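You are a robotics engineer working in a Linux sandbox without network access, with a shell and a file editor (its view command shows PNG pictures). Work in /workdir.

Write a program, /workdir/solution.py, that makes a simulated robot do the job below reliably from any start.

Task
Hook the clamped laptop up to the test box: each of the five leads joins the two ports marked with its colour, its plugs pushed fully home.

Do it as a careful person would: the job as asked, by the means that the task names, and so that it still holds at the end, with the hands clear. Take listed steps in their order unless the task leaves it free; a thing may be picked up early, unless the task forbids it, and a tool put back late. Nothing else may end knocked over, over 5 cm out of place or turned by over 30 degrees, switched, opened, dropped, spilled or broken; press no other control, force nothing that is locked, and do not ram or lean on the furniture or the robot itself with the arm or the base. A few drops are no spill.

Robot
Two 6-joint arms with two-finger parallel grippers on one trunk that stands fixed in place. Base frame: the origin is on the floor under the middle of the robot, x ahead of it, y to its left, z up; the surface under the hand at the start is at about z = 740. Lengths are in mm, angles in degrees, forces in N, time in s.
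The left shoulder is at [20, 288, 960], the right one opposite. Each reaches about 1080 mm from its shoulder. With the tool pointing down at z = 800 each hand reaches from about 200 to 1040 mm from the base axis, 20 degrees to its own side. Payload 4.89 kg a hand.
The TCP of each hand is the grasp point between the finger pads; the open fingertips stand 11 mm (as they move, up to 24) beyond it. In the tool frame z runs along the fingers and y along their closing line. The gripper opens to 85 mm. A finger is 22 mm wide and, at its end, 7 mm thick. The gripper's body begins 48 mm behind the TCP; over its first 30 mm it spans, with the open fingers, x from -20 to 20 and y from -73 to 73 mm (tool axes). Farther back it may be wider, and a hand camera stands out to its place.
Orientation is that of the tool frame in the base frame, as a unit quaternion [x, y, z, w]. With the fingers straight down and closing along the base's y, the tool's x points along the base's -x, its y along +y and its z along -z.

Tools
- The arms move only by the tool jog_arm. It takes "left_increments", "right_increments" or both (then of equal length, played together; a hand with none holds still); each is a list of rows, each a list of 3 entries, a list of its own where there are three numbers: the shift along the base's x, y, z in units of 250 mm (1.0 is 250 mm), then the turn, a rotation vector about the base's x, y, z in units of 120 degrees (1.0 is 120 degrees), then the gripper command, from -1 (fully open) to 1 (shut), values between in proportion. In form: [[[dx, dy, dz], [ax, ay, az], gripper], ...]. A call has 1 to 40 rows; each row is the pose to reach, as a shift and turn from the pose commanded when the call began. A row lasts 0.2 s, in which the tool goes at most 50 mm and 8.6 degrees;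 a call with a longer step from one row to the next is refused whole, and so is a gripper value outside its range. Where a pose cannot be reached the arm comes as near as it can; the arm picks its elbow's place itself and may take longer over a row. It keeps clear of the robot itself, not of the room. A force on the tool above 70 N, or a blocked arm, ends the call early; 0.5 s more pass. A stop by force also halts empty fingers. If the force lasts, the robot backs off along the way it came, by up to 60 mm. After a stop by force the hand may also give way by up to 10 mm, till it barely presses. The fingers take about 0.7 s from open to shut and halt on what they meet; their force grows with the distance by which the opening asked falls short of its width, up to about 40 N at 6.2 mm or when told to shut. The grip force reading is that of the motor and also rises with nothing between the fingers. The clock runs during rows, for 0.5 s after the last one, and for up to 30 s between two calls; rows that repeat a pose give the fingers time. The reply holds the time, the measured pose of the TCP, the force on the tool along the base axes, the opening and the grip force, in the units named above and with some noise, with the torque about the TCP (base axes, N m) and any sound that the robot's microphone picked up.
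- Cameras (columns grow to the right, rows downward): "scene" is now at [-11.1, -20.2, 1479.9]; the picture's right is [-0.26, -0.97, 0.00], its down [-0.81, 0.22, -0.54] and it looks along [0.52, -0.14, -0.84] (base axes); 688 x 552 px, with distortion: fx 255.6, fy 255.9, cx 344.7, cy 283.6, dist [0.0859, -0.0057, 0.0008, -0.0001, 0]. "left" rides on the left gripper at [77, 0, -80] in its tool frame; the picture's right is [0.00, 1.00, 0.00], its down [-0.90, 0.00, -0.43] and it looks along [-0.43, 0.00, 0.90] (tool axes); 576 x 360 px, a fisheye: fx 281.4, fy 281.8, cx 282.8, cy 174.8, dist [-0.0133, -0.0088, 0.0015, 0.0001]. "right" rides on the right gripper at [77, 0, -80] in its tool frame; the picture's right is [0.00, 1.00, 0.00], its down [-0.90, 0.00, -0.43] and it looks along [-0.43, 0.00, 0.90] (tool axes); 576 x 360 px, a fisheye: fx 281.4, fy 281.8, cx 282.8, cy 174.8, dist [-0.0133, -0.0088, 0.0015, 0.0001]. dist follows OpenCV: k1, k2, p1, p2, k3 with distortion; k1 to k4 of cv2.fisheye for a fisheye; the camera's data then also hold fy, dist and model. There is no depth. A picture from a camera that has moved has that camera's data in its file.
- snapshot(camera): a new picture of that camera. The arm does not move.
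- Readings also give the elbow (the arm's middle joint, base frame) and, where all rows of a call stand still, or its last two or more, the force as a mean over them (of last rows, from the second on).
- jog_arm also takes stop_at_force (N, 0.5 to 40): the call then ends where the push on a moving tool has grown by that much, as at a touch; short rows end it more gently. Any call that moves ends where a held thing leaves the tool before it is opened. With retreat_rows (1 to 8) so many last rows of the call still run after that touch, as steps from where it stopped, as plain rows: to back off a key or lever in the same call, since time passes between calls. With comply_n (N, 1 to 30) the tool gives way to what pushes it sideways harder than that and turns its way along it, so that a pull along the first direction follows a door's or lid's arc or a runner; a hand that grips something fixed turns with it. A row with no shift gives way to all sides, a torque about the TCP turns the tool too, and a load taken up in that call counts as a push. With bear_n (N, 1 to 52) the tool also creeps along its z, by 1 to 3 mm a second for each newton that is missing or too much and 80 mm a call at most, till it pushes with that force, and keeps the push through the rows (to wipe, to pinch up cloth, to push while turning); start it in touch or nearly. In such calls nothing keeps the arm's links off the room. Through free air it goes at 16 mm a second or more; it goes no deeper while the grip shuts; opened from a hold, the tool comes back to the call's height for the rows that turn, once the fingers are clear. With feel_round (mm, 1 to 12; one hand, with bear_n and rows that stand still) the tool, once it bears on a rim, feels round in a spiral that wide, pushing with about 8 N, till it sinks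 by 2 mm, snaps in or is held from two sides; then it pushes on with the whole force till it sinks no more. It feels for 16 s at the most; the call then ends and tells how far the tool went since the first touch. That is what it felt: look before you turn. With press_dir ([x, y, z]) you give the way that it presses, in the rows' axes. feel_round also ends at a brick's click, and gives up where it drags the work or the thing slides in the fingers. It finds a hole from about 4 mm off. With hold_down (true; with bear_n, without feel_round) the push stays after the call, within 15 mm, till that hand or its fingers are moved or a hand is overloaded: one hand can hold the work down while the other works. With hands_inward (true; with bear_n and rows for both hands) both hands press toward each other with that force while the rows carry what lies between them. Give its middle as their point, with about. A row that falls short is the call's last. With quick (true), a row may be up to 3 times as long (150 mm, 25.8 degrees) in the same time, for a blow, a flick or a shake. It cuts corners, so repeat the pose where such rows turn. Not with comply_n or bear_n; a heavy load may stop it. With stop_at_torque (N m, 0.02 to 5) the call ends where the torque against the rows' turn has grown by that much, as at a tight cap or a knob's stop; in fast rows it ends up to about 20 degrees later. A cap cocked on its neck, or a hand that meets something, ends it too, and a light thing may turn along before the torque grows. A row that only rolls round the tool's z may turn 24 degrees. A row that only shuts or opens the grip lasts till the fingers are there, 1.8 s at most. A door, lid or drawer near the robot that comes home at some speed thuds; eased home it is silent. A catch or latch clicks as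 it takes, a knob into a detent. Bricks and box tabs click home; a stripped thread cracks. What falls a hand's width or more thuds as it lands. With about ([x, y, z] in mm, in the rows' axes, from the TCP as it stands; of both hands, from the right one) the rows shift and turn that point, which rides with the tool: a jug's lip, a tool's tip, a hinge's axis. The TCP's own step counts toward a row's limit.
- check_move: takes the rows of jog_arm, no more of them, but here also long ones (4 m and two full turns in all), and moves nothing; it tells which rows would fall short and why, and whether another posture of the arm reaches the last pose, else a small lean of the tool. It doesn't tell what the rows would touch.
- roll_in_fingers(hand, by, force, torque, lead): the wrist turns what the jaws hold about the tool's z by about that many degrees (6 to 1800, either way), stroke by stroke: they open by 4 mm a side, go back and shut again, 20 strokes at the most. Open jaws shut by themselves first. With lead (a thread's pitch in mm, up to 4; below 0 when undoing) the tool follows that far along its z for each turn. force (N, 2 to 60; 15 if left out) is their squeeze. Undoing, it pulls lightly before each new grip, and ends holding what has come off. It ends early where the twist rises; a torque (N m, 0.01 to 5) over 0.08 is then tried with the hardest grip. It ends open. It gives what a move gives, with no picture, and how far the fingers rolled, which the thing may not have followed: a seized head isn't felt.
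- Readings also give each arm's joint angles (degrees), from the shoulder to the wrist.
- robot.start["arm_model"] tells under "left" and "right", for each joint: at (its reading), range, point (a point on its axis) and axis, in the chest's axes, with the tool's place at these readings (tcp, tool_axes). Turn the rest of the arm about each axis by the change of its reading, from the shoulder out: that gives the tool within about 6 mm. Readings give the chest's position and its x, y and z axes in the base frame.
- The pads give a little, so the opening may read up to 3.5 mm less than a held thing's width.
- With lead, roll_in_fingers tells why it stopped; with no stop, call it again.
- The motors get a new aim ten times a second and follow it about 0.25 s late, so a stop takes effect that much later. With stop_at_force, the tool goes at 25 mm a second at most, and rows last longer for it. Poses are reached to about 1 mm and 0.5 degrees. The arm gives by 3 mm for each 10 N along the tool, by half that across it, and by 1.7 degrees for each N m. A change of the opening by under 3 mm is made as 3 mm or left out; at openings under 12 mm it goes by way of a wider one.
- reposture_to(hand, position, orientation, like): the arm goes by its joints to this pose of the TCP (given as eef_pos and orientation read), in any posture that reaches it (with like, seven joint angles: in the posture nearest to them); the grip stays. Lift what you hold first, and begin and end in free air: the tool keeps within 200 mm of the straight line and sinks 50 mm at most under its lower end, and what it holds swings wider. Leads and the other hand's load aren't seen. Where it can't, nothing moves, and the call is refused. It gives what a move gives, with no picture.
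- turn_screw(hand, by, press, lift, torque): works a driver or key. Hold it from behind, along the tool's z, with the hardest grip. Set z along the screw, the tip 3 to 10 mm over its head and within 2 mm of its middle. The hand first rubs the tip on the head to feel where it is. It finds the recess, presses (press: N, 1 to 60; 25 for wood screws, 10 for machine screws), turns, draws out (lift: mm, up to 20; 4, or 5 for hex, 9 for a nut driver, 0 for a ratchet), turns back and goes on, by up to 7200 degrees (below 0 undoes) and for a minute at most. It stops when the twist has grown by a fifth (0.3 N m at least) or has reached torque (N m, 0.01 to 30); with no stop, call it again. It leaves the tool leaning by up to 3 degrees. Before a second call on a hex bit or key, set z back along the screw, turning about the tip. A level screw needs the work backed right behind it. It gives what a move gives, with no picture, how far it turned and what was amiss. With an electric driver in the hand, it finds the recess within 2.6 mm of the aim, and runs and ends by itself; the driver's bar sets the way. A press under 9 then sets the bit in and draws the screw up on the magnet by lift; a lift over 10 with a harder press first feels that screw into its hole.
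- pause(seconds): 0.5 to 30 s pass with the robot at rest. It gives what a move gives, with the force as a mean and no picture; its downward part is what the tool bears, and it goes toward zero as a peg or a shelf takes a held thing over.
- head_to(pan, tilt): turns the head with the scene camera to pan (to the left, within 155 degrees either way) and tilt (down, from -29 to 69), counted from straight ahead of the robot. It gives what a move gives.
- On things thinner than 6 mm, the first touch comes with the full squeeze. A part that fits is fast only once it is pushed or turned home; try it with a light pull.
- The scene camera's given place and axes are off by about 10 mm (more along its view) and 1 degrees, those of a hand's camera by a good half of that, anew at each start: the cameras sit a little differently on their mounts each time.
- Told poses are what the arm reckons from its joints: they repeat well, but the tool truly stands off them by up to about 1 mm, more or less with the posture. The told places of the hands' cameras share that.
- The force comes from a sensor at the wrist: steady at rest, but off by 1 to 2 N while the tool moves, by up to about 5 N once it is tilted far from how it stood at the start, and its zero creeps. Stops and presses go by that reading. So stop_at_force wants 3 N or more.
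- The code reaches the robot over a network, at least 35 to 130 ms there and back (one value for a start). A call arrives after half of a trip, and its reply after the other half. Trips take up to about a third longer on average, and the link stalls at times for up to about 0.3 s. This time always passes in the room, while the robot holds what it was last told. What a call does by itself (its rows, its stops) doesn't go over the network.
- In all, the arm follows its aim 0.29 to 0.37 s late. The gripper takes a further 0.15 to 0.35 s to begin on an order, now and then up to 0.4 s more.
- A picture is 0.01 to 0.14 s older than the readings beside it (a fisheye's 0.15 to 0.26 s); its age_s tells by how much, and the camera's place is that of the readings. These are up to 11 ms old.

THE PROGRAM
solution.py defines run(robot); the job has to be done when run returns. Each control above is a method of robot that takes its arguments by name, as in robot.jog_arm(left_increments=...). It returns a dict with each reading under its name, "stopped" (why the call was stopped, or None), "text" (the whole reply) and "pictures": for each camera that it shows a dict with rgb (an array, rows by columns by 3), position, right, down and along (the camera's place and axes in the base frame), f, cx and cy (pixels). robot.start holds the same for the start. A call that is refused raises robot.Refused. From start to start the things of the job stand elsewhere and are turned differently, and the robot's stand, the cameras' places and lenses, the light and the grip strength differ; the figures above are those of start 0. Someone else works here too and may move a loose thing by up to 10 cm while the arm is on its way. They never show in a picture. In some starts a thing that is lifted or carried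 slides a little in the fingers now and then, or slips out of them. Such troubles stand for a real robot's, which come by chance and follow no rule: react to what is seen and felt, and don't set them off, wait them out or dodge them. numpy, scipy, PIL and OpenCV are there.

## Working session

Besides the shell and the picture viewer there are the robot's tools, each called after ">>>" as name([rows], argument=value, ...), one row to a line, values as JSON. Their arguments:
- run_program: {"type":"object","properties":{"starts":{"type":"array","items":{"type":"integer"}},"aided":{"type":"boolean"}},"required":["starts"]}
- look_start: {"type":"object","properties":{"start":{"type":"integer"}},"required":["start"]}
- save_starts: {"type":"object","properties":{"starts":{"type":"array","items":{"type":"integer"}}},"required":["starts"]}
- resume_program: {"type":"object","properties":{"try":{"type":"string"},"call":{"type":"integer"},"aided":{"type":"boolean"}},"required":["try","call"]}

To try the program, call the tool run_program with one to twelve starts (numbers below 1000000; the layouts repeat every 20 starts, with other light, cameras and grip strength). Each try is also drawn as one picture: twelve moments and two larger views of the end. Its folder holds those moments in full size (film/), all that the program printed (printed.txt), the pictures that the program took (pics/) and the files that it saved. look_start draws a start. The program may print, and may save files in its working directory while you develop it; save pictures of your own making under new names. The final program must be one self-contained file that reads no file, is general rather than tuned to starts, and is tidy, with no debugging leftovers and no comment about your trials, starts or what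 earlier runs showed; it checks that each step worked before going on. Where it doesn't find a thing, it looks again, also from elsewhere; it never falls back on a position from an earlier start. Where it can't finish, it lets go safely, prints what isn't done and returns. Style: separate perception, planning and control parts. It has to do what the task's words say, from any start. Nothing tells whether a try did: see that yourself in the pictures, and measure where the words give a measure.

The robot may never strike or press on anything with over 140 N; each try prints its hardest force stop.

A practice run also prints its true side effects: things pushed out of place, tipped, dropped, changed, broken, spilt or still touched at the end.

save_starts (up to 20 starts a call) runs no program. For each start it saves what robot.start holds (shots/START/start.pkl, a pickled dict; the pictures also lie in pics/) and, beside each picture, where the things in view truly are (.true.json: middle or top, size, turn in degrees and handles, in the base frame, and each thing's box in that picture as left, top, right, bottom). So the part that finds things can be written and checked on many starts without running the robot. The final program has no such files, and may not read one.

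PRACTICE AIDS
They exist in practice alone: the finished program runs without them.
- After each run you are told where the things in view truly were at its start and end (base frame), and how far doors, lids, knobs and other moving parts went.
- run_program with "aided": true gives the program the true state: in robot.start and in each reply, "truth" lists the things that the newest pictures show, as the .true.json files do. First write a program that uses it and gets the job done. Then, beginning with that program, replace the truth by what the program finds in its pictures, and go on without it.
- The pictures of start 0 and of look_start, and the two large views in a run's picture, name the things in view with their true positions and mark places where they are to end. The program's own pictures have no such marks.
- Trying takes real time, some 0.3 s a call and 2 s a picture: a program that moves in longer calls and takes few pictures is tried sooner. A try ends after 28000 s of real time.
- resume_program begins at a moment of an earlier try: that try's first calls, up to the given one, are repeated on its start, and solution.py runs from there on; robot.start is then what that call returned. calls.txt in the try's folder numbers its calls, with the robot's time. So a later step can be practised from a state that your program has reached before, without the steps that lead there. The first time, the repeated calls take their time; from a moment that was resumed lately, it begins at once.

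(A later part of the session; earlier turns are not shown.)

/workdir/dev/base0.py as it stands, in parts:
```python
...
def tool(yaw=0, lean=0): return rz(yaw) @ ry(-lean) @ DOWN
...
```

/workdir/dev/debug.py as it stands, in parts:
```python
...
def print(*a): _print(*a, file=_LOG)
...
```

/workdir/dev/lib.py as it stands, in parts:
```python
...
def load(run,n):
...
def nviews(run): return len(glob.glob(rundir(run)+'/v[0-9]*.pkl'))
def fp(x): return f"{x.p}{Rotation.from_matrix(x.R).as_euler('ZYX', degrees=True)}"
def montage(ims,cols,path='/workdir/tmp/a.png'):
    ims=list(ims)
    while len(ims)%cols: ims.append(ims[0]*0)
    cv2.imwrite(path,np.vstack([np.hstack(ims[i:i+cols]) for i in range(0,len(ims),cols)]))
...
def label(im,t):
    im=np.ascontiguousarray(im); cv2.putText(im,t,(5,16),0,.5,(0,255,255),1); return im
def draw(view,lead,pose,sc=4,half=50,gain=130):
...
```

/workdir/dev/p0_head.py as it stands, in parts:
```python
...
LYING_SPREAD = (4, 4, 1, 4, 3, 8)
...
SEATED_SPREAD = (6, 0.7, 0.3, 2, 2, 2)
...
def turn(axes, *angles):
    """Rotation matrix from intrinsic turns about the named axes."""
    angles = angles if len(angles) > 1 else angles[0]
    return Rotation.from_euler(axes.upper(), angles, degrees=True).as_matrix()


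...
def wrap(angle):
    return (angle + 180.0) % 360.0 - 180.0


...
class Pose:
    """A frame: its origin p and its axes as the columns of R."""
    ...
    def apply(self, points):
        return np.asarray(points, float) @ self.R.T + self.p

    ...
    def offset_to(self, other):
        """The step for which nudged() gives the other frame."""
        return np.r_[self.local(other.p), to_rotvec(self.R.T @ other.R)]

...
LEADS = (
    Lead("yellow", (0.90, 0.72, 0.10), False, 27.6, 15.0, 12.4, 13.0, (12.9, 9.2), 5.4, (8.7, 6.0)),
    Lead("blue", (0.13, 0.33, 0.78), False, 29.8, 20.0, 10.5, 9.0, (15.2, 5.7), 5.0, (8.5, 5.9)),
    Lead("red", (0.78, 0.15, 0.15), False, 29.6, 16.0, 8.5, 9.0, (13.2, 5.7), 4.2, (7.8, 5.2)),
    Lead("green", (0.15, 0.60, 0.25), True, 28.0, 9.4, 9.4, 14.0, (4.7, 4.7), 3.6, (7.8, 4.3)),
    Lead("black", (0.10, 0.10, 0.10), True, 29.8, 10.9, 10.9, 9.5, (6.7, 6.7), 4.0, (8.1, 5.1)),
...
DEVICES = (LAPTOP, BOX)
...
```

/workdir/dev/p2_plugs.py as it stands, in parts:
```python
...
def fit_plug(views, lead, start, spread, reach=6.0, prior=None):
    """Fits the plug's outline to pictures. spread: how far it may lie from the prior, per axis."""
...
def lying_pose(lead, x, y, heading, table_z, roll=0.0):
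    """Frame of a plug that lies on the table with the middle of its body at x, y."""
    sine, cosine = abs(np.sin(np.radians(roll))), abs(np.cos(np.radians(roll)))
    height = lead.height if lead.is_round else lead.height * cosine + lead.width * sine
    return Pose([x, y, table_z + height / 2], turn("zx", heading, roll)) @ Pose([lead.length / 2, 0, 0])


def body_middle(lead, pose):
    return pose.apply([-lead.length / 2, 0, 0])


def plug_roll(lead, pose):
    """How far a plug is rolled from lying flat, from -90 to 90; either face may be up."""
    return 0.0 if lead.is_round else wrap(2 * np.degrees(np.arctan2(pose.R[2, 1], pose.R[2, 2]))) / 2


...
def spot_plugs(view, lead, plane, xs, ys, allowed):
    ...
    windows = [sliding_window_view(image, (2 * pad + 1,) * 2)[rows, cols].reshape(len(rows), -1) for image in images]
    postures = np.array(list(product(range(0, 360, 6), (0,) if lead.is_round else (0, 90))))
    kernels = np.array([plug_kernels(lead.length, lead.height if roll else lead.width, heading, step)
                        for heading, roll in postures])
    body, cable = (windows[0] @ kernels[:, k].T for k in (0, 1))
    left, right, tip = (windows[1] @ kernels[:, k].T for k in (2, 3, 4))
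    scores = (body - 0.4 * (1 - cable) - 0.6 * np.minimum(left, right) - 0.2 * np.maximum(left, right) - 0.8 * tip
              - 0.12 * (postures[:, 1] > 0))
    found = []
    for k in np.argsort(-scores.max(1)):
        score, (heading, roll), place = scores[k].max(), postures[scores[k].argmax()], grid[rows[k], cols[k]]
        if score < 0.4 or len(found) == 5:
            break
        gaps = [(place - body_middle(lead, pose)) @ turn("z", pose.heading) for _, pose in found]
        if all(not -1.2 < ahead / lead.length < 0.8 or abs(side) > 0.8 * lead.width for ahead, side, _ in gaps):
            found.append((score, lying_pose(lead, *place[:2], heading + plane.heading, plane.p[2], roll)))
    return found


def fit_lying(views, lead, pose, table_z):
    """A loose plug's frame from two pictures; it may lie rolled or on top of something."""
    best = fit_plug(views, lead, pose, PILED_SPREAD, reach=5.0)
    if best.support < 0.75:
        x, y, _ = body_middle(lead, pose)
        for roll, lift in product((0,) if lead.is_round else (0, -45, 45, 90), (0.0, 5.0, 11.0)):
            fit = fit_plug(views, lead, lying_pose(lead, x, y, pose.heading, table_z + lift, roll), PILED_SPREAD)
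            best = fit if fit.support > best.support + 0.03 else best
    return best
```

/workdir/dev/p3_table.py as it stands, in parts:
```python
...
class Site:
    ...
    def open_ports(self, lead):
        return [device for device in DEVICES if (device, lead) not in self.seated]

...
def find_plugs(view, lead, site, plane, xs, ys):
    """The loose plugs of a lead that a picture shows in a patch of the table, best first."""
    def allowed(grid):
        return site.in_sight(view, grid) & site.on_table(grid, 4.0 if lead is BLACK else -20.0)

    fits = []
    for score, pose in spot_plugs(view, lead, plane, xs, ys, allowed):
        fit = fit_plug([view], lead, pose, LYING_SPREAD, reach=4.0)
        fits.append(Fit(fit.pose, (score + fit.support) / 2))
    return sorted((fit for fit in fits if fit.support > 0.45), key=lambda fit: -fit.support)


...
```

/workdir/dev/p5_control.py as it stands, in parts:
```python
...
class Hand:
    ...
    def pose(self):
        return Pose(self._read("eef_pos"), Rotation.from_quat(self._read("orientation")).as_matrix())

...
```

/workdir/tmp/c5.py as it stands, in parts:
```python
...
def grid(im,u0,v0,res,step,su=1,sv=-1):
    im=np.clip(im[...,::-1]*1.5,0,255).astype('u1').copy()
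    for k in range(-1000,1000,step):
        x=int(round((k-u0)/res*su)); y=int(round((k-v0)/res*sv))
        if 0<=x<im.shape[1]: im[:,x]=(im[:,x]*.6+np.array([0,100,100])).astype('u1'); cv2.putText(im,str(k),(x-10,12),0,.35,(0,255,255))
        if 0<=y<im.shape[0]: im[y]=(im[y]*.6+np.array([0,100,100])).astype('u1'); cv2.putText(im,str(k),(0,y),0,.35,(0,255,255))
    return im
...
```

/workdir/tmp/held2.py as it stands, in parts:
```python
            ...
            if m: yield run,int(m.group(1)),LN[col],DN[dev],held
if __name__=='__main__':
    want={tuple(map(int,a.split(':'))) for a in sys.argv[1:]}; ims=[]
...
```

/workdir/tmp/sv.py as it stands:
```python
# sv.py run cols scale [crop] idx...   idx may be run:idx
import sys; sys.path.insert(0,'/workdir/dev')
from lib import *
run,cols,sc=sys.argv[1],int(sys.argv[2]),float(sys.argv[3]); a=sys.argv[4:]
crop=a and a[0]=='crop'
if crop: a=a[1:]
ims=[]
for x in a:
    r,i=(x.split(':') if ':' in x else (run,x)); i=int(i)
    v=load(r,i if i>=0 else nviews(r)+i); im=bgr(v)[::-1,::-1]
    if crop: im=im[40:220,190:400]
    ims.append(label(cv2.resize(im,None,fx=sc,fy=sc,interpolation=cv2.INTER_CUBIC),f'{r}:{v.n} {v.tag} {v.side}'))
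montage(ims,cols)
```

View /workdir/tmp/a.png

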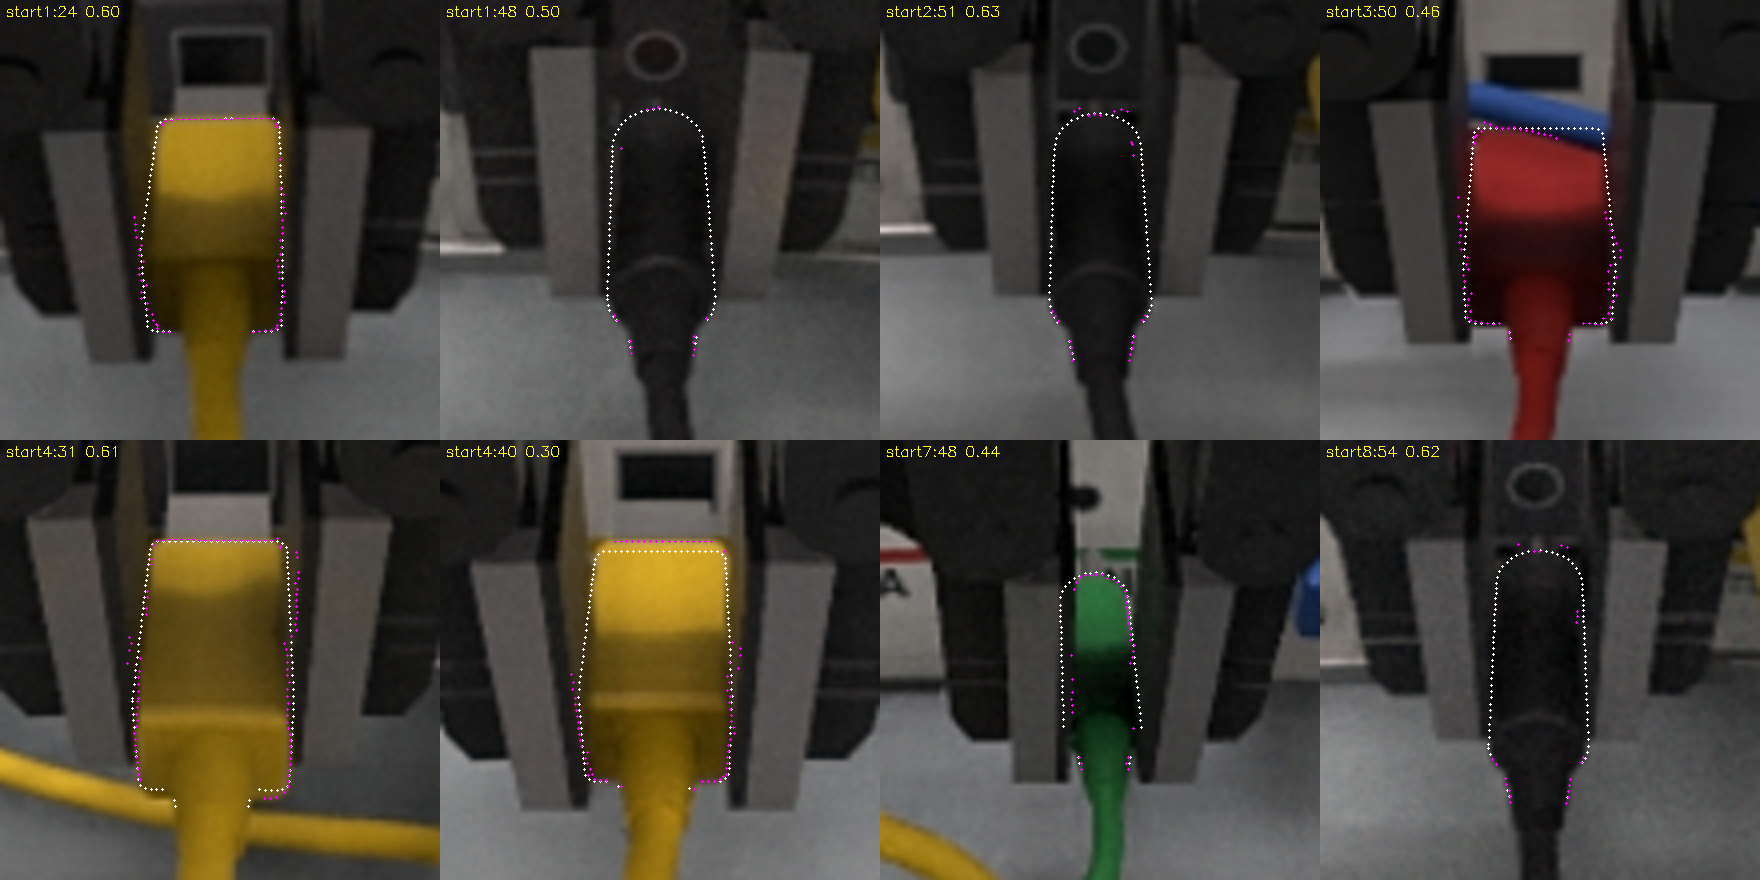

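```bash
cd /workdir; for i in 0 2 3 4 5 6 7 8 9 10 11; do echo -n "$i:$(grep -c 'heard.*snap' runs/012_start$i/log.txt) "; done; echo; grep -n "heard" runs/012_start3/log.txt | tr -d ' ' | tr '\n' ' '; sed -n 404,416p runs/012_start3/log.txt | cut -c1-110; grep -h "\['" runs/012_*/log.txt | grep -v "mount" | sed 's/ *#[0-9]* //' | cut -c1-90 | sed 's/[0-9.]\+/N/g' | sort | uniq -c | sort -rn | head; cat > tmp/fin.py <<'E'
import sys,re; sys.path.insert(0,'/workdir/dev')
from lib import *
C={'yellow':-12,'blue':-15,'red':-15,'green':-11,'black':-14}
R={}
for run in sorted(sum((glob.glob(a) for a in sys.argv[1:]),[])):
    for n in range(nviews(run)-12,nviews(run)):
        d=pickle.load(open(f'{run}/v{n:03d}.pkl','rb'))
        if d['tag']!='inspect': continue
        v=load(run,n); dev=min(DEVICES,key=lambda D:np.linalg.norm(v.survey.frames[D].p-v.tool.p))
        for lead in LEADS:
            port=v.survey.port(dev,lead)
            t=min((x for x in d['truth'] if lead.name in x['name'] and 'plug' in x['name']),key=lambda x:np.linalg.norm(np.array(x['centre'])-port.p))
            fits=[fit_plug([v],lead,port@Pose([-g,0,0]),SEATED_SPREAD,reach=4.0) for g in (0,5,10)]; f=max(fits,key=lambda f:f.support)
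            o=port.offset_to(f.pose); face=round((port.p[0]-4)/50)*50+4
            tg=face+C[lead.name]-t['centre'][0]; ty=wrap(2*(t['yaw']+90))/2
            if abs(ty)>2 or tg>0 or -o[0]>0.3 or f.support<.6: print(run[5:],n,dev.name,lead.name,'true',tg,ty,t['tilt']-90,'fit',(-o[0]).round(1),o[3:].round(1),round(f.support,2))
            else: R.setdefault((dev.name,lead.name),[]).append((-o[0],o[5],f.support))
for k,x in R.items(): x=np.array(x); print(k,len(x),x.mean(0),x.std(0))
E
python tmp/fin.py 'runs/012_*'
```

```text
0:10 2:10 3:10 4:10 5:10 6:10 7:10 8:10 9:10 10:10 11:10 
32:#79['heard:snap'] 82:#120['heard:snap'] 113:#147['heard:snap'] 144:#173['heard:snap'] 268:#289['heard:snap'] 298:#317['heard:snap'] 328:#344['heard:snap'] 357:#372['heard:snap'] 386:#399['heard:snap'] 405:#418['heard:snap'] #417 press_home left red [605.3 186.7 781.6][0.1 0.  0. ] 1.95
      #418 ['heard: snap']
      #420 to [565.8 186.6 798.9] at [562.2 187.3 798.3] F [-10.8   1.9   1.8] M [0.0, 0.19, 0.08] op 7.4 15.1
      #421 to [568.8 186.6 798.9] at [563.3 187.  797.7] F [-15.8   2.1   3. ] M [0.0, 0.28, 0.07] op 7.4 15.9
      #422 to [571.8 186.6 798.9] at [563.8 187.1 797.9] F [-20.8   1.9   2.9] M [0.03, 0.37, 0.08] op 7.4 15.
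      #423 to [574.8 186.6 798.9] at [564.6 186.8 798.1] F [-30.5   2.2   7.2] M [0.03, 0.45, 0.07] op 8.2 15.
      #424 to [577.8 186.6 798.9] at [564.7 186.8 798.2] F [-37.2   3.1   8.9] M [0.02, 0.57, 0.07] op 8.2 16.
      #425 to [580.8 186.6 798.9] at [565.  186.8 798.2] F [-45.8   3.7  10.9] M [0.04, 0.61, 0.05] op 8.2 15.
      #426 to [583.8 186.6 798.9] at [565.2 186.6 798.2] F [-54.9   4.3  13.1] M [0.02, 0.77, 0.04] op 8.2 15.
      #427 to [565.5 186.6 798.9] at [564.1 186.7 797.9] F [-4.5  1.1  0.5] M [0.03, 0.05, 0.07] op 7.4 16.1 
   push  -> stuck
   seated_gap v80 red -> 0.51
   press_home  -> [stuck, 0.51]
    115 ['heard: snap']
      1 ['stopped in row N (left hand): the held thing left the tool; the commanded pose is now th
012_start0 74 laptop yellow true 1.0 2.0 1 fit 1.3 [ 1.7 -0.8  1.6] 0.81
012_start0 75 laptop yellow true 1.0 2.0 1 fit 1.2 [-0.1 -0.1  1.5] 0.98
012_start10 82 laptop green true 0.0 7.0 1 fit -0.3 [ 0.1 -0.2 -0.3] 1.0
012_start11 94 laptop black true 1.0 0.0 1 fit -0.1 [-0.2 -0.3  0.2] 0.97
012_start2 72 laptop red true 0.0 -2.0 1 fit 0.4 [-0.6 -0.6 -1. ] 0.72
012_start2 73 box blue true 0.0 -1.0 0 fit 0.4 [-0.  -0.6 -0.5] 0.93
012_start2 73 box red true 0.0 -1.0 0 fit 0.5 [-0.  -0.2 -0.5] 0.94
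012_start3 77 laptop yellow true 1.0 1.0 1 fit 1.1 [ 1.4 -0.5  0.7] 0.9
012_start3 77 laptop blue true 1.0 5.0 0 fit 1.3 [-0.2 -0.5  3.9] 0.92
012_start3 77 laptop red true 1.0 4.0 4 fit 2.2 [-0.7  0.   2.1] 0.7
012_start3 78 laptop yellow true 1.0 1.0 1 fit 0.9 [ 0.8 -0.4  0.6] 0.94
012_start3 78 laptop blue true 1.0 5.0 0 fit 1.1 [-0.2 -0.1  4.2] 0.99
012_start3 78 laptop red true 1.0 4.0 4 fit 2.1 [-0.6 -0.1  2. ] 0.93
012_start3 79 laptop yellow true 1.0 1.0 1 fit 0.7 [ 0.3 -0.6  0.7] 0.99
012_start3 79 laptop blue true 1.0 5.0 0 fit 0.8 [-0.2 -0.8  3.7] 0.7
012_start3 79 laptop red true 1.0 4.0 4 fit 1.9 [ 0.1 -0.4  3.2] 0.94
012_start4 81 laptop blue true 2.0 7.0 2 fit 2.4 [ 0.1 -0.9  5.9] 0.94
012_start4 81 laptop black true 5.0 0.0 2 fit 4.0 [ 0.  -0.5  0.8] 0.96
012_start4 82 laptop blue true 2.0 7.0 2 fit 2.5 [ 0.  -0.6  6. ] 0.92
012_start4 82 laptop black true 5.0 0.0 2 fit 4.1 [ 0.1 -0.8  0.8] 0.88
012_start4 84 laptop black true 5.0 0.0 2 fit 1.7 [-0.  -0.4  0.2] 0.68
012_start4 86 box blue true 2.0 -6.0 1 fit 1.8 [-0.1 -1.7 -4. ] 0.96
012_start4 87 box yellow true 0.0 -2.0 0 fit 0.7 [-0.   1.1 -1.2] 1.0
012_start4 87 box blue true 2.0 -6.0 1 fit 2.2 [ 0.6  0.2 -4.7] 0.99
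012_start4 87 box red true 0.0 0.0 0 fit 0.4 [-0.1  0.2 -0.3] 0.93
012_start6 85 laptop red true 0.0 -1.0 1 fit 0.6 [-0.8 -0.8 -1.3] 0.71
012_start6 86 box yellow true 0.0 -1.0 0 fit 0.5 [ 0.3  0.4 -1.2] 0.99
012_start6 86 box blue true 0.0 -1.0 0 fit 0.5 [-0.  -0.7 -0.8] 0.98
012_start6 86 box red true 0.0 0.0 0 fit 0.7 [-0.1 -0.2 -0.7] 0.98
012_start7 103 laptop black true 1.0 -1.0 -2 fit -0.6 [ 0.1  0.4 -1.1] 0.97
012_start7 104 box blue true 0.0 -1.0 1 fit 0.4 [-0.  -0.8 -1. ] 0.94
012_start7 104 box red true 1.0 -5.0 2 fit 1.7 [-0.  -0.3 -4.1] 0.97
012_start7 104 box black true 1.0 -3.0 -1 fit -0.0 [-0.   0.5 -2.9] 1.0
012_start7 105 box red true 1.0 -5.0 2 fit 1.5 [-0.1  0.1 -4.2] 0.95
012_start7 105 box black true 1.0 -3.0 -1 fit -0.5 [ 0.1  0.5 -2.7] 0.92
012_start8 67 laptop yellow true 0.0 1.0 0 fit 0.4 [ 1.3 -0.4  0.6] 0.96
012_start8 67 laptop blue true 0.0 2.0 0 fit 0.3 [ 0.2 -0.7  2. ] 0.99
012_start8 67 laptop black true 1.0 1.0 -1 fit -0.5 [-0.1 -0.1  0. ] 0.99
012_start9 68 laptop yellow true 0.0 1.0 0 fit 0.3 [ 1.2 -0.4  0.3] 0.8
('laptop', 'blue') 10 [-0.09  0.36  0.93] [0.16 0.36 0.03]
('laptop', 'red') 11 [-0.18  0.32  0.82] [0.21 0.27 0.11]
('laptop', 'green') 15 [-0.66 -0.06  1.  ] [0.24 0.11 0.01]
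('laptop', 'black') 10 [-0.61 -0.14  0.96] [0.22 0.59 0.05]
('box', 'yellow') 11 [ 0.01 -0.51  0.99] [0.22 0.49 0.01]
('box', 'blue') 8 [-0.04 -0.6   0.94] [0.17 0.29 0.02]
('box', 'red') 8 [ 0.03 -0.4   0.96] [0.18 0.42 0.01]
('box', 'green') 13 [-0.55 -0.13  1.  ] [0.29 0.16 0.  ]
('box', 'black') 11 [-0.35 -0.11  1.  ] [0.2 0.3 0. ]
('laptop', 'yellow') 9 [-0.18  0.5   0.93] [0.19 0.86 0.1 ]
```

```bash
cd /workdir; cat > tmp/pull.py <<'E'
import sys,re; sys.path.insert(0,'/workdir/dev')
from lib import *
for run in sorted(sum((glob.glob(a) for a in sys.argv[1:]),[])):
    last={}; prev=None
    for n in range(15,nviews(run)):
        d=pickle.load(open(f'{run}/v{n:03d}.pkl','rb'))
        if not d['truth'] or not d['site']: continue
        for x in d['truth']:
            c=x['centre']
            if 'plug' in x['name'] and c[2]>775 and d['tag']!='bring':
                k=(x['name'].split()[0],round(c[1]/20.0+.2) if False else 'L' if c[1]>d['surveys']['left'][1]['box'][0][1]+150 else 'B'); s=np.array([c[0],wrap(2*(x['yaw']+90))/2,x['tilt']])
                if k in last and (abs(s[1]-last[k][1])>=2 or abs(s[0]-last[k][0])>1): print(run[5:],n,f"#{prev}-{d['call']}",d['tag'],k,last[k],s)
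                last[k]=s
        prev=d['call']
E
python tmp/pull.py 'runs/012_*'; awk '/^#385 choose/,/^#40[0-9] choose/' runs/012_start7/log.txt | cut -c1-150 | head -16
```

```text
012_start1 32 #138-149 plug_in ('yellow', 'B') [642.  -1.  90.] [642.   1.  90.]
012_start10 75 #382-393 plug_in ('green', 'L') [593.  15.  92.] [593.  10.  91.]
012_start10 80 #408-419 plug_in ('green', 'L') [593.  10.  91.] [593.   7.  91.]
012_start11 74 #373-385 choose ('black', 'L') [590.   0.  90.] [589.   4.  91.]
012_start11 86 #426-437 choose ('black', 'L') [589.   4.  91.] [589.   0.  91.]
012_start2 57 #269-280 choose ('black', 'L') [590.  -1.  90.] [590.   1.  90.]
012_start3 44 #225-233 press_home ('blue', 'L') [589.   1.  86.] [588.   4.  93.]
012_start3 44 #225-233 press_home ('red', 'L') [585.  -1.  95.] [588.   3.  94.]
012_start3 47 #240-252 choose ('red', 'L') [588.   3.  94.] [588.   1.  93.]
012_start3 80 #417-430 press_home ('red', 'L') [588.   4.  94.] [589.   0.  93.]
012_start4 55 #267-279 choose ('blue', 'B') [589.  -1.  90.] [587.  -6.  86.]
012_start4 55 #267-279 choose ('blue', 'L') [589.   0.  93.] [587.   7.  85.]
012_start4 59 #291-302 plug_in ('blue', 'L') [587.   7.  85.] [587.   5.  90.]
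012_start4 70 #360-367 press_home ('black', 'L') [585.   3.  92.] [585.   0.  92.]
012_start4 83 #431-445 press_home ('blue', 'L') [587.   7.  92.] [589.   0.  93.]
012_start4 85 #448-458 press_home ('black', 'L') [585.   0.  92.] [589.   2.  93.]
012_start4 88 #465-479 press_home ('blue', 'B') [587.  -6.  91.] [589.   0.  92.]
012_start5 53 #247-259 choose ('red', 'B') [589.   1.  90.] [589.  -1.  90.]
012_start7 44 #206-229 plug_in ('yellow', 'L') [642.   0.  88.] [642.   2.  90.]
012_start7 44 #206-229 plug_in ('yellow', 'B') [642.  -2.  91.] [642.   2.  89.]
012_start7 49 #246-253 choose ('yellow', 'B') [642.   2.  89.] [642.   0.  90.]
012_start7 76 #395-408 choose ('red', 'B') [640.   0.  90.] [639.  -4.  91.]
012_start7 82 #434-446 choose ('black', 'B') [640.  -1.  90.] [640.  -3.  90.]
012_start7 98 #531-546 choose ('black', 'L') [640.   1.  91.] [639.  -1.  88.]
012_start7 106 #595-608 press_home ('red', 'B') [638.  -5.  92.] [639.   0.  93.]
012_start8 40 #177-188 plug_in ('yellow', 'L') [592.   0.  90.] [592.   2.  90.]
012_start8 41 #188-191 choose ('yellow', 'L') [592.   2.  90.] [592.   0.  90.]
#385 choose 
      ranks v74 red (420,-36,180) 0.80=62
   choose  -> Move(red [420.1 -36.1 744.1][179.6  -0.1  -0.1] laptop 61.57 True)
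      check: left hand would fall short: row 4, 5, 6, 7 (row 4: joint 6 at its end (1 is at the shoulder); short by 7.0 mm and 37.0 degrees; an
   hand_for  -> right
   examine  -> [v75, Move(red [421.8 -36.  744.1][179.8  -0.1  -0.1] laptop 61.57 True)]
      check: right hand would fall short: row 5, 6, 7, 8, 9, 10 (row 5: joint 6 at its end (1 is at the shoulder); short by 9.0 mm and 127.0 de
   pick_grasp  -> Grasp([468.4  22.9 763.7][-150.2    0.  -180. ] 20.20 239.60 55.42 [-60.  103.9   0. ])
      #400 to [468.4  22.9 761.2] at [468.3  23.1 764.3] F [-0.2  0.   0.9] M [0.01, -0.01, 0.02] op 20.4 0.1 STOP
      #401 to [468.3  23.1 764.3] at [468.3  23.1 764.4] F [-0.1  0.2  0.5] M [0.01, -0.04, 0.01] op 3.1 40.0 
   pinch  -> True
#401 set_down right [408.4 126.8 763.7][-150.5    0.  -180. ] 20.00
      #402 to [408.4 126.8 783.7] at [441.5  69.4 782.6] F [ 2.8 -4.8  0. ] M [-0.1, -0.07, 0.11] op 3.1 39.5 STOP
      #403 to [441.5  69.4 765.2] at [442.   69.4 766.4] F [ 4.  -4.7  1.1] M [-0.21, 0.01, 0.13] op 3.1 39.8 
      #404 to [441.5  69.4 765.2] at [441.6  69.5 766.4] F [ 1.2 -1.5  0.6] M [-0.07, 0.0, 0.01] op 13.2 0.5 
      #405 to [441.3  69.7 815.2] at [440.2  70.6 816.4] F [ 0.7 -0.4 -0.1] M [-0.03, 0.07, -0.01] op 13.2 0.6 
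```

```bash
cd /workdir; python tmp/sv.py runs/012_start7 4 0.8 74 75 76 80 86 90 94 98 runs/012_start10:68 runs/012_start10:71 runs/012_start10:75 runs/012_start10:-1; grep -E "choose  ->|pick_grasp|hand_for" runs/012_start7/log.txt | tail -27 | cut -c1-125
```

```text
   choose  -> Move(red [338.9 -63.2 744.1][-113.6   -0.1    0.2] box 81.59 True)
   hand_for  -> left
   pick_grasp  -> Grasp([348.3 -44.6 764.8][  68.3   13.  -180. ] 30.00 15.50 1.71 None)
   choose  -> Move(red [420.1 -36.1 744.1][179.6  -0.1  -0.1] laptop 61.57 True)
   hand_for  -> right
   pick_grasp  -> Grasp([468.4  22.9 763.7][-150.2    0.  -180. ] 20.20 239.60 55.42 [-60.  103.9   0. ])
   choose  -> Move(red [469.5 -10.1 744.2][45.9 -0.   0.1] laptop 67.95 True)
   hand_for  -> right
   pick_grasp  -> Grasp([424.7 -15.9 763.7][110.5   0.  180. ] 20.20 71.60 19.32 [-53.6  45.    0. ])
   choose  -> Move(red [468.4  -8.1 744.1][48.7 -0.1  0. ] laptop 58.51 True)
   hand_for  -> right
   pick_grasp  -> Grasp([422.8 -17.  763.7][112.9   0.  180. ] 20.20 71.60 19.32 [-35.   60.6   0. ])
   choose  -> Move(red [468.4  -8.1 744.1][49.  -0.1 -0. ] laptop 61.22 True)
   hand_for  -> left
   pick_grasp  -> Grasp([422.3 -17.1 763.7][114.6   0.  180. ] 20.20 71.60 19.32 [-35.   60.6   0. ])
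   choose  -> Move(red [471.4  -9.8 744.1][48.  -0.   0.1] laptop 65.17 True)
   hand_for  -> left
   pick_grasp  -> Grasp([422.  -16.5 763.7][115.6   0.  180. ] 20.20 71.60 19.32 [-35.   60.6   0. ])
   choose  -> Move(red [470.3 -10.5 744.1][49. -0.  0.] laptop 65.51 True)
   hand_for  -> right
   pick_grasp  -> Grasp([422.6 -16.8 763.7][115.2   0.  180. ] 20.20 71.60 20.57 [-95.   0.   0.])
   choose  -> Move(red [481.6  83.  748.5][36.   0.2 90.2] laptop 90.07 True)
   hand_for  -> right
   pick_grasp  -> Grasp([515.2  52.  763.7][106.2   0.  180. ] 20.20 119.60 35.61 [-95.  164.5   0. ])
   choose  -> Move(red [510.4  41.5 744.1][-101.3   -0.1   -0.4] laptop 50.95 True)
   hand_for  -> left
   pick_grasp  -> Grasp([514.8  61.5 766.6][ 76.5  12.9 174.9] 30.00 18.00 98.90 None)
```

View /workdir/tmp/a.png

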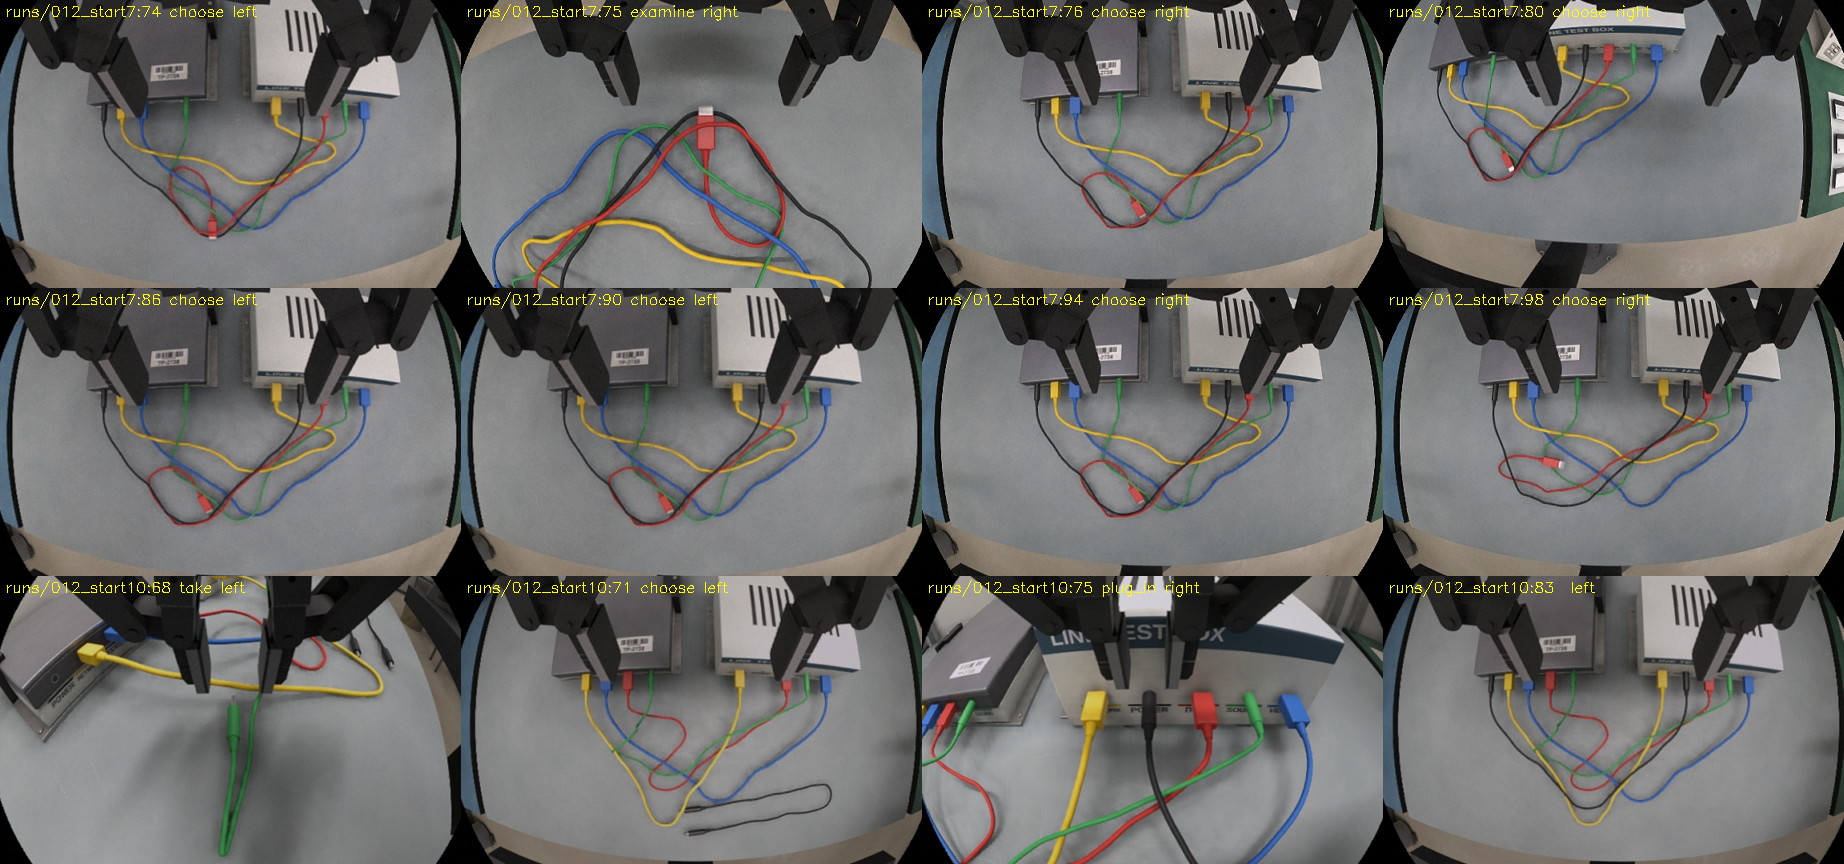

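```bash
cd /workdir; cat > tmp/rev.py <<'E'
import sys,re; sys.path.insert(0,'/workdir/dev')
from lib import *
ims=[]
for n in (77,79,87,93):
    v=load('runs/012_start7',n); lead=LN['red']; span=np.arange(-130.,130,2)
    fits=find_plugs(v,lead,v.site,Pose([469,-10,v.site.table_z]),span,span)
    print(n,v.tag,[(fp(f.pose),round(f.support,2)) for f in fits])
    p=fits[0].pose
    for q in (p,p@Pose([-lead.length,0,0],turn('z',180))):
        f=fit_plug([v],lead,q,LYING_SPREAD,reach=4.0); ims.append(label(draw(v,lead,f.pose,3,55),f'{n} {f.pose.heading:.0f} {f.support:.2f}'))
montage(ims,4)
E
python tmp/rev.py; sed -n 1,110p dev/p1_view.py
```

```text
77 examine [('[487.46 -14.98 744.11][14.52  0.01  0.04]', np.float64(0.49))]
79 choose [('[484.7  -15.21 744.17][17.42 -0.01 -0.1 ]', np.float64(0.58)), ('[523.77  32.8  746.49][52.74 -2.03 89.43]', np.float64(0.52)), ('[488.84  83.74 747.85][30.5  -0.23 88.86]', np.float64(0.47))]
87 choose [('[485.02 -16.7  744.16][16.78 -0.04 -0.12]', np.float64(0.56)), ('[487.26  82.13 747.69][29.86 -0.94 90.55]', np.float64(0.52)), ('[497.47  -8.1  746.7 ][-119.09   -1.46   90.44]', np.float64(0.46))]
93 examine [('[487.23 -16.01 744.08][13.36  0.    0.21]', np.float64(0.47))]
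# =============================================================================
# Perception
# =============================================================================

class View:
    """A picture with its camera. mount corrects the told place of the camera."""

    def __init__(self, picture, mount=np.zeros(6), tool=None, opening=None):
        self.picture, self.tool, self.opening = picture, tool, opening
        u, _, vt = np.linalg.svd(np.array([picture[k] for k in ("right", "down", "along")]).T)
        self.pose = Pose(picture["position"], u @ vt).nudged(mount)
        self.focal = np.array([picture["f"], picture.get("fy", picture["f"])])
        self.centre = np.array([picture["cx"], picture["cy"]])
        self.size = np.array(picture["rgb"].shape[1::-1])
        self._cache = {}

    def project(self, points):
        q = self.pose.local(points)
        k = self.picture.get("dist", np.zeros(5))
        if self.picture.get("model") == "fisheye":
            radius = np.hypot(q[..., 0], q[..., 1]) + 1e-9
            angle = np.arctan2(radius, q[..., 2])
            bent = angle * np.polyval([k[3], k[2], k[1], k[0], 1.0], angle ** 2)
            flat = q[..., :2] * (bent / radius)[..., None]
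        else:
            x, y = (q[..., i] / np.maximum(q[..., 2], 1.0) for i in (0, 1))
            r2 = x * x + y * y
            gain = np.polyval([k[4], k[1], k[0], 1.0], np.minimum(r2, 4.0))
            flat = np.stack([x * gain + 2 * k[2] * x * y + k[3] * (r2 + 2 * x * x),
                             y * gain + 2 * k[3] * x * y + k[2] * (r2 + 2 * y * y)], -1)
        return flat * self.focal + self.centre

    def sample(self, image, points):
        """Values of a picture-sized image at a grid of points in the room."""
        return read_pixels(image, self.project(points))

    def _cached(self, key, make):
        if key not in self._cache:
            self._cache[key] = make()
        return self._cache[key]

    @property
    def rgb(self):
        """The picture scaled so that its typical grey is (1, 1, 1)."""
        def balance():
            rgb = self.picture["rgb"].astype(np.float32)
            pixels = rgb[::3, ::3].reshape(-1, 3)
            high, low = pixels.max(1), pixels.min(1)
            grey = (high > 0.45 * np.percentile(high, 85)) & (low > 0.6 * high)
            return rgb / np.maximum(np.median(pixels[grey] if grey.any() else pixels, 0), 1.0)
        return self._cached("rgb", balance)

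    @property
    def grey(self):
        return self._cached("grey", lambda: self.rgb.mean(2))

    @property
    def clear(self):
        """1 where the picture shows the room, 0 on the hand and outside the lens's circle."""
        def outline():
            rows, cols = np.indices(self.size[::-1])
            mask = np.ones(rows.shape, np.uint8)
            if self.tool is not None:
                mask[np.hypot(cols - self.centre[0], rows - self.centre[1]) > 278] = 0
                for ranges in hand_boxes(self.opening)[:12]:
                    steps = [np.linspace(low, high, 3) for low, high in ranges]
                    pixels = self.project(self.tool.apply(box_corners(*steps)))
                    cv2.fillConvexPoly(mask, cv2.convexHull(np.round(pixels).astype(np.int32)), 0)
            return mask.astype(np.float32)
        return self._cached("clear", outline)

    def tint(self, lead):
        """How much of the lead's colour each pixel holds; it mixes linearly across an edge."""
        def measure():
            r, g, b = np.moveaxis(self.rgb, 2, 0)
            return {"yellow": lambda: np.minimum(r, g) - b - 0.6 * np.abs(r - 1.25 * g),
                    "red": lambda: r - np.maximum(g, b) - 1.5 * np.abs(g - b),
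                    "green": lambda: g - np.maximum(r, b),
                    "blue": lambda: b - np.maximum(r, g),
                    "black": lambda: -np.maximum(np.maximum(r, g), b)}[lead.name]()
        return self._cached(("tint", lead.name), measure)

    def likeness(self, lead):
        """From 0 to 1: how surely each pixel shows the lead, whatever the shade."""
        def measure():
            bright = self.rgb.max(2)
            if lead is not BLACK:
                return np.clip((self.tint(lead) / (bright + 0.25) - 0.07) / 0.13, 0, 1)
            disc = cv2.getStructuringElement(cv2.MORPH_ELLIPSE, (45, 45))
            greyest = cv2.GaussianBlur(np.minimum(self.rgb.min(2), 1.3), (0, 0), 1.0)
            padded = cv2.copyMakeBorder(greyest, 45, 45, 45, 45, cv2.BORDER_REPLICATE)
            ground = cv2.morphologyEx(padded, cv2.MORPH_CLOSE, disc)[45:-45, 45:-45]
            return np.clip((0.72 - bright / (ground + 0.02)) / 0.22, 0, 1)
        return self._cached(("likeness", lead.name), measure)


def read_pixels(image, pixels):
    pixels = np.clip(pixels, -10, 5000).astype(np.float32)
    return cv2.remap(image, pixels[..., 0], pixels[..., 1], cv2.INTER_LINEAR)


def plane_grid(pose, xs, ys):
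    """Points of a frame's xy plane: rows run along xs, columns along ys."""
    x, y = np.meshgrid(xs, ys, indexing="ij")
    return pose.apply(np.stack([x, y, np.zeros_like(x)], -1))


def paint(rectangles, step):
    """Draws rectangles over the first one. Returns the image and its row and column values."""
    y0, y1, a0, a1, _ = rectangles[0]
```

View /workdir/tmp/a.png

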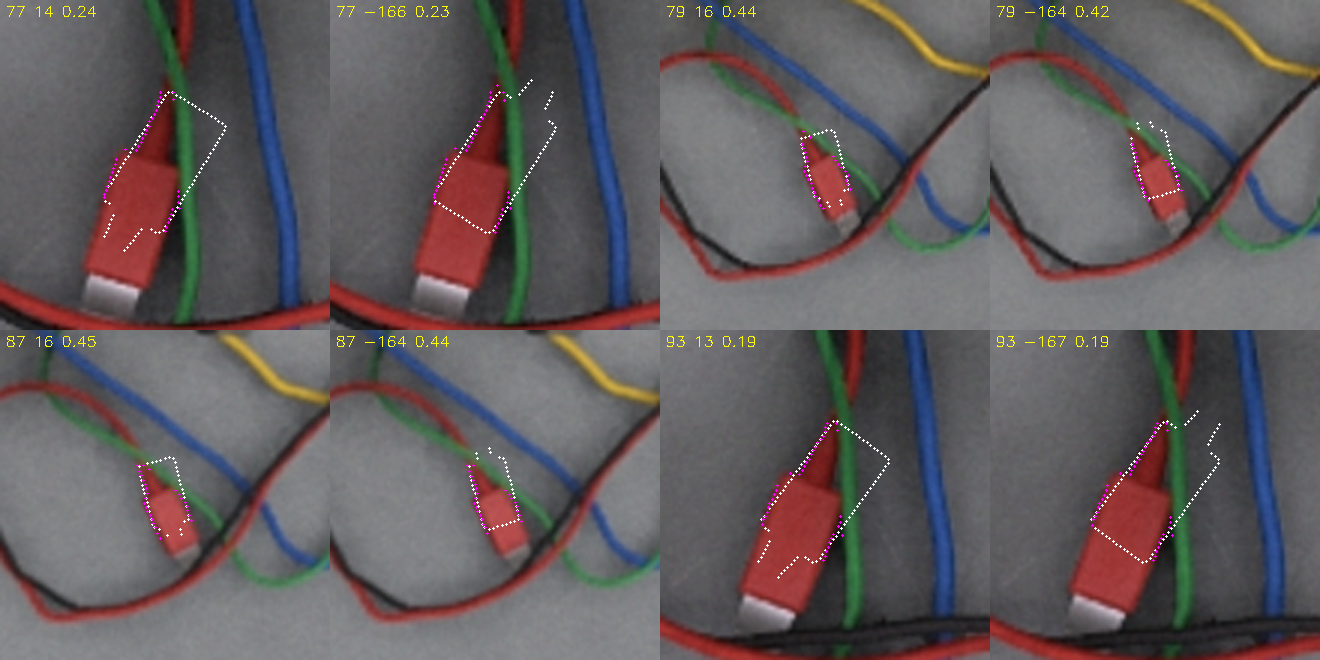

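```bash
cd /workdir; cat > tmp/det.py <<'E'
# detections vs truth on overview pictures
import sys,re,time; sys.path.insert(0,'/workdir/dev')
from lib import *
from multiprocessing import Pool
def one(run):
    out=[]; t0=time.process_time(); nv=0
    for n in range(15,nviews(run)):
        d=pickle.load(open(f'{run}/v{n:03d}.pkl','rb'))
        if d['tag']!='choose' or not d['truth']: continue
        v=load(run,n); site=v.site; nv+=1
        xs, ys = np.arange(-420.0, 150.0, 2.0), np.arange(-560.0, 560.0, 2.0)
        for lead in LEADS:
            k=len(site.open_ports(lead))
            if not k: continue
            fits=find_plugs(v,lead,site,site.frame,xs,ys)
            T=[x for x in d['truth'] if lead.name in x['name'] and 'plug' in x['name'] and x['centre'][2]<770]
            good=[any(np.linalg.norm(f.pose.apply([(lead.tip_length-lead.length-10)/2,0,0])[:2]-x['centre'][:2])<7 and abs(wrap(f.pose.heading-x['yaw']-90))<15 for x in T) for f in fits]
            out.append((run[5:],n,lead.name,k,[(round(f.support,2),g) for f,g in zip(fits,good)]))
    return out,(time.process_time()-t0)/max(nv,1)
if __name__=='__main__':
    runs=sorted(sum((glob.glob(a) for a in sys.argv[1:]),[]))
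    R=Pool(2).map(one,runs); A=sum((r[0] for r in R),[])
    tot=sum(a[3] for a in A); ok=sum(sum(g for s,g in a[4][:a[3]]) for a in A)
    print('plugs',tot,'found',ok,'cpu/view',np.mean([r[1] for r in R]).round(2))
    tr=np.array([s for a in A for s,g in a[4] if g]); fa=np.array([s for a in A for s,g in a[4] if not g])
    print('true',np.histogram(tr,[0,.5,.55,.62,.7,.8,1.1])[0],'false',np.histogram(fa,[0,.5,.55,.62,.7,.8,1.1])[0])
    print(' '.join(f"{a[0][9:]}:{a[1]}{a[2][:3]}{[(float(s),int(g)) for s,g in a[4][:a[3]]]}".replace(' ','') for a in A if sum(g for s,g in a[4][:a[3]])<a[3]))
E
export OMP_NUM_THREADS=1 OPENBLAS_NUM_THREADS=1; time python tmp/det.py 'runs/012_*'
```

```text
plugs 899 found 846 cpu/view 0.89
true [  0   1   5  13  69 758] false [157  91  39  25  24   7]
10:31yel[(0.62,1)] 10:36yel[] 10:39gre[(0.97,1),(0.48,0)] 10:44gre[(0.97,1),(0.51,0)] 10:49gre[(0.98,1),(0.51,0)] 10:54gre[(0.59,0)] 10:57gre[(0.79,0)] 10:59gre[(0.91,0)] 10:61gre[(0.94,0)] 10:64gre[(0.91,0)] 10:66gre[(0.94,0)] 11:33bla[(0.74,1),(0.68,0)] 11:64bla[(0.94,1),(0.59,0)] 11:69bla[(0.61,0)] 11:70bla[] 11:74bla[(0.66,0)] 11:76bla[(0.62,0)] 11:77bla[(0.7,0)] 11:79bla[(0.59,0)] 11:81bla[(0.67,0)] 11:82bla[(0.62,0)] 11:84bla[(0.6,0)] 4:21blu[] 4:22blu[(0.57,0)] 6:48bla[(0.92,1),(0.69,0)] 6:58bla[(0.89,1),(0.65,0)] 6:65bla[(0.55,0)] 6:66bla[(0.53,0)] 6:67bla[(0.56,0)] 6:68bla[(0.64,0)] 6:70bla[(0.61,0)] 6:71bla[(0.49,0)] 6:72bla[(0.51,0)] 6:73bla[(0.62,0)] 6:76bla[(0.55,0)] 6:77bla[(0.48,0)] 7:76red[(0.62,0)] 7:78red[(0.48,0)] 7:79red[(0.52,0)] 7:80red[(0.67,0)] 7:82red[(0.51,0)] 7:83red[(0.55,0)] 7:84red[(0.66,0)] 7:86red[(0.5,0)] 7:87red[(0.54,0)] 7:88red[(0.63,0)] 7:90red[(0.58,0)] 7:91red[(0.53,0)] 7:92red[(0.63,0)] 7:94red[(0.47,0)] 9:21gre[(0.97,0),(0.91,0)]
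real	1m25.593s
user	2m38.569s
sys	0m7.570s
```

```bash
cd /workdir; python - <<'E'
import re
p='dev/p2_plugs.py'; s=open(p).read()
a=s.index("    found = []\n    for k in np.argsort(-scores.max(1)):"); b=s.index("def fit_lying")
s=s[:a]+'''    first = scores.argmax(1)
    second = np.where(np.abs(wrap(postures[:, 0] - postures[first, :1])) > 100, scores, -1.0).argmax(1)
    cells, choices = np.tile(np.arange(len(rows)), 2), np.r_[first, second]
    found = []
    for k in np.argsort(-scores[cells, choices]):
        score, (heading, roll), place = scores[cells[k], choices[k]], postures[choices[k]], grid[rows, cols][cells[k]]
        if score < 0.4 or len(found) == 10:
            break
        pose = lying_pose(lead, *place[:2], heading + plane.heading, plane.p[2], roll)
        if not any(overlaps(lead, other, pose) and abs(wrap(other.heading - pose.heading)) < 90 for _, other in found):
            found.append((score, pose))
    return found


'''+s[b:]
s=s.replace("grid[rows, cols][cells[k]]","places[cells[k]]").replace("    cells, choices = np.tile(np.arange(len(rows)), 2), np.r_[first, second]\n","    cells, choices, places = np.tile(np.arange(len(rows)), 2), np.r_[first, second], grid[rows, cols]\n")
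s=s.replace('''def plug_roll(lead, pose):''','''def overlaps(lead, pose, other):
    """Whether the other plug would lie on the body or the strain relief of the first."""
    ahead, side, _ = (body_middle(lead, other) - body_middle(lead, pose)) @ turn("z", pose.heading)
    return -1.2 < ahead / lead.length < 0.8 and abs(side) < 0.8 * lead.width


def plug_roll(lead, pose):''')
open(p,'w').write(s)
p='dev/p3_table.py'; s=open(p).read()
s=s.replace('''    return sorted((fit for fit in fits if fit.support > 0.45), key=lambda fit: -fit.support)
''','''    plugs = []
    for fit in sorted(fits, key=lambda fit: -fit.support):
        if fit.support > 0.45 and not any(overlaps(lead, plug.pose, fit.pose) for plug in plugs):
            plugs.append(fit)
    return plugs
''')
open(p,'w').write(s)
E
export OMP_NUM_THREADS=1 OPENBLAS_NUM_THREADS=1; time python tmp/det.py 'runs/012_*'; python tmp/sv.py runs/012_start10 4 0.8 57 58 61 62 runs/012_start11:69 runs/012_start11:74 runs/012_start11:81 runs/012_start11:85 runs/012_start6:65 runs/012_start6:70 runs/012_start6:75 runs/012_start6:77
```

```text
plugs 899 found 850 cpu/view 1.09
true [  0   1   5  14  71 759] false [214 105  45  24  24   7]
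10:31yel[(0.62,1)] 10:36yel[] 10:39gre[(0.97,1),(0.48,0)] 10:44gre[(0.97,1),(0.51,0)] 10:49gre[(0.98,1),(0.51,0)] 10:54gre[(0.59,0)] 10:57gre[(0.79,0)] 10:59gre[(0.91,0)] 10:61gre[(0.94,0)] 10:64gre[(0.91,0)] 10:66gre[(0.94,0)] 11:33bla[(0.74,1),(0.68,0)] 11:64bla[(0.94,1),(0.59,0)] 11:69bla[(0.61,0)] 11:70bla[] 11:74bla[(0.66,0)] 11:76bla[(0.62,0)] 11:77bla[(0.7,0)] 11:79bla[(0.61,0)] 11:81bla[(0.67,0)] 11:82bla[(0.62,0)] 11:84bla[(0.65,0)] 4:21blu[] 6:65bla[(0.61,0)] 6:66bla[(0.53,0)] 6:67bla[(0.57,0)] 6:68bla[(0.64,0)] 6:70bla[(0.61,0)] 6:71bla[(0.51,0)] 6:72bla[(0.54,0)] 6:73bla[(0.62,0)] 6:76bla[(0.55,0)] 6:77bla[(0.48,0)] 7:76red[(0.62,0)] 7:78red[(0.48,0)] 7:80red[(0.67,0)] 7:82red[(0.51,0)] 7:83red[(0.55,0)] 7:84red[(0.66,0)] 7:86red[(0.55,0)] 7:87red[(0.54,0)] 7:88red[(0.63,0)] 7:90red[(0.58,0)] 7:91red[(0.54,0)] 7:92red[(0.64,0)] 7:94red[(0.47,0)] 9:21gre[(0.97,0),(0.91,0)]
real	1m43.107s
user	3m14.391s
sys	0m8.592s
```

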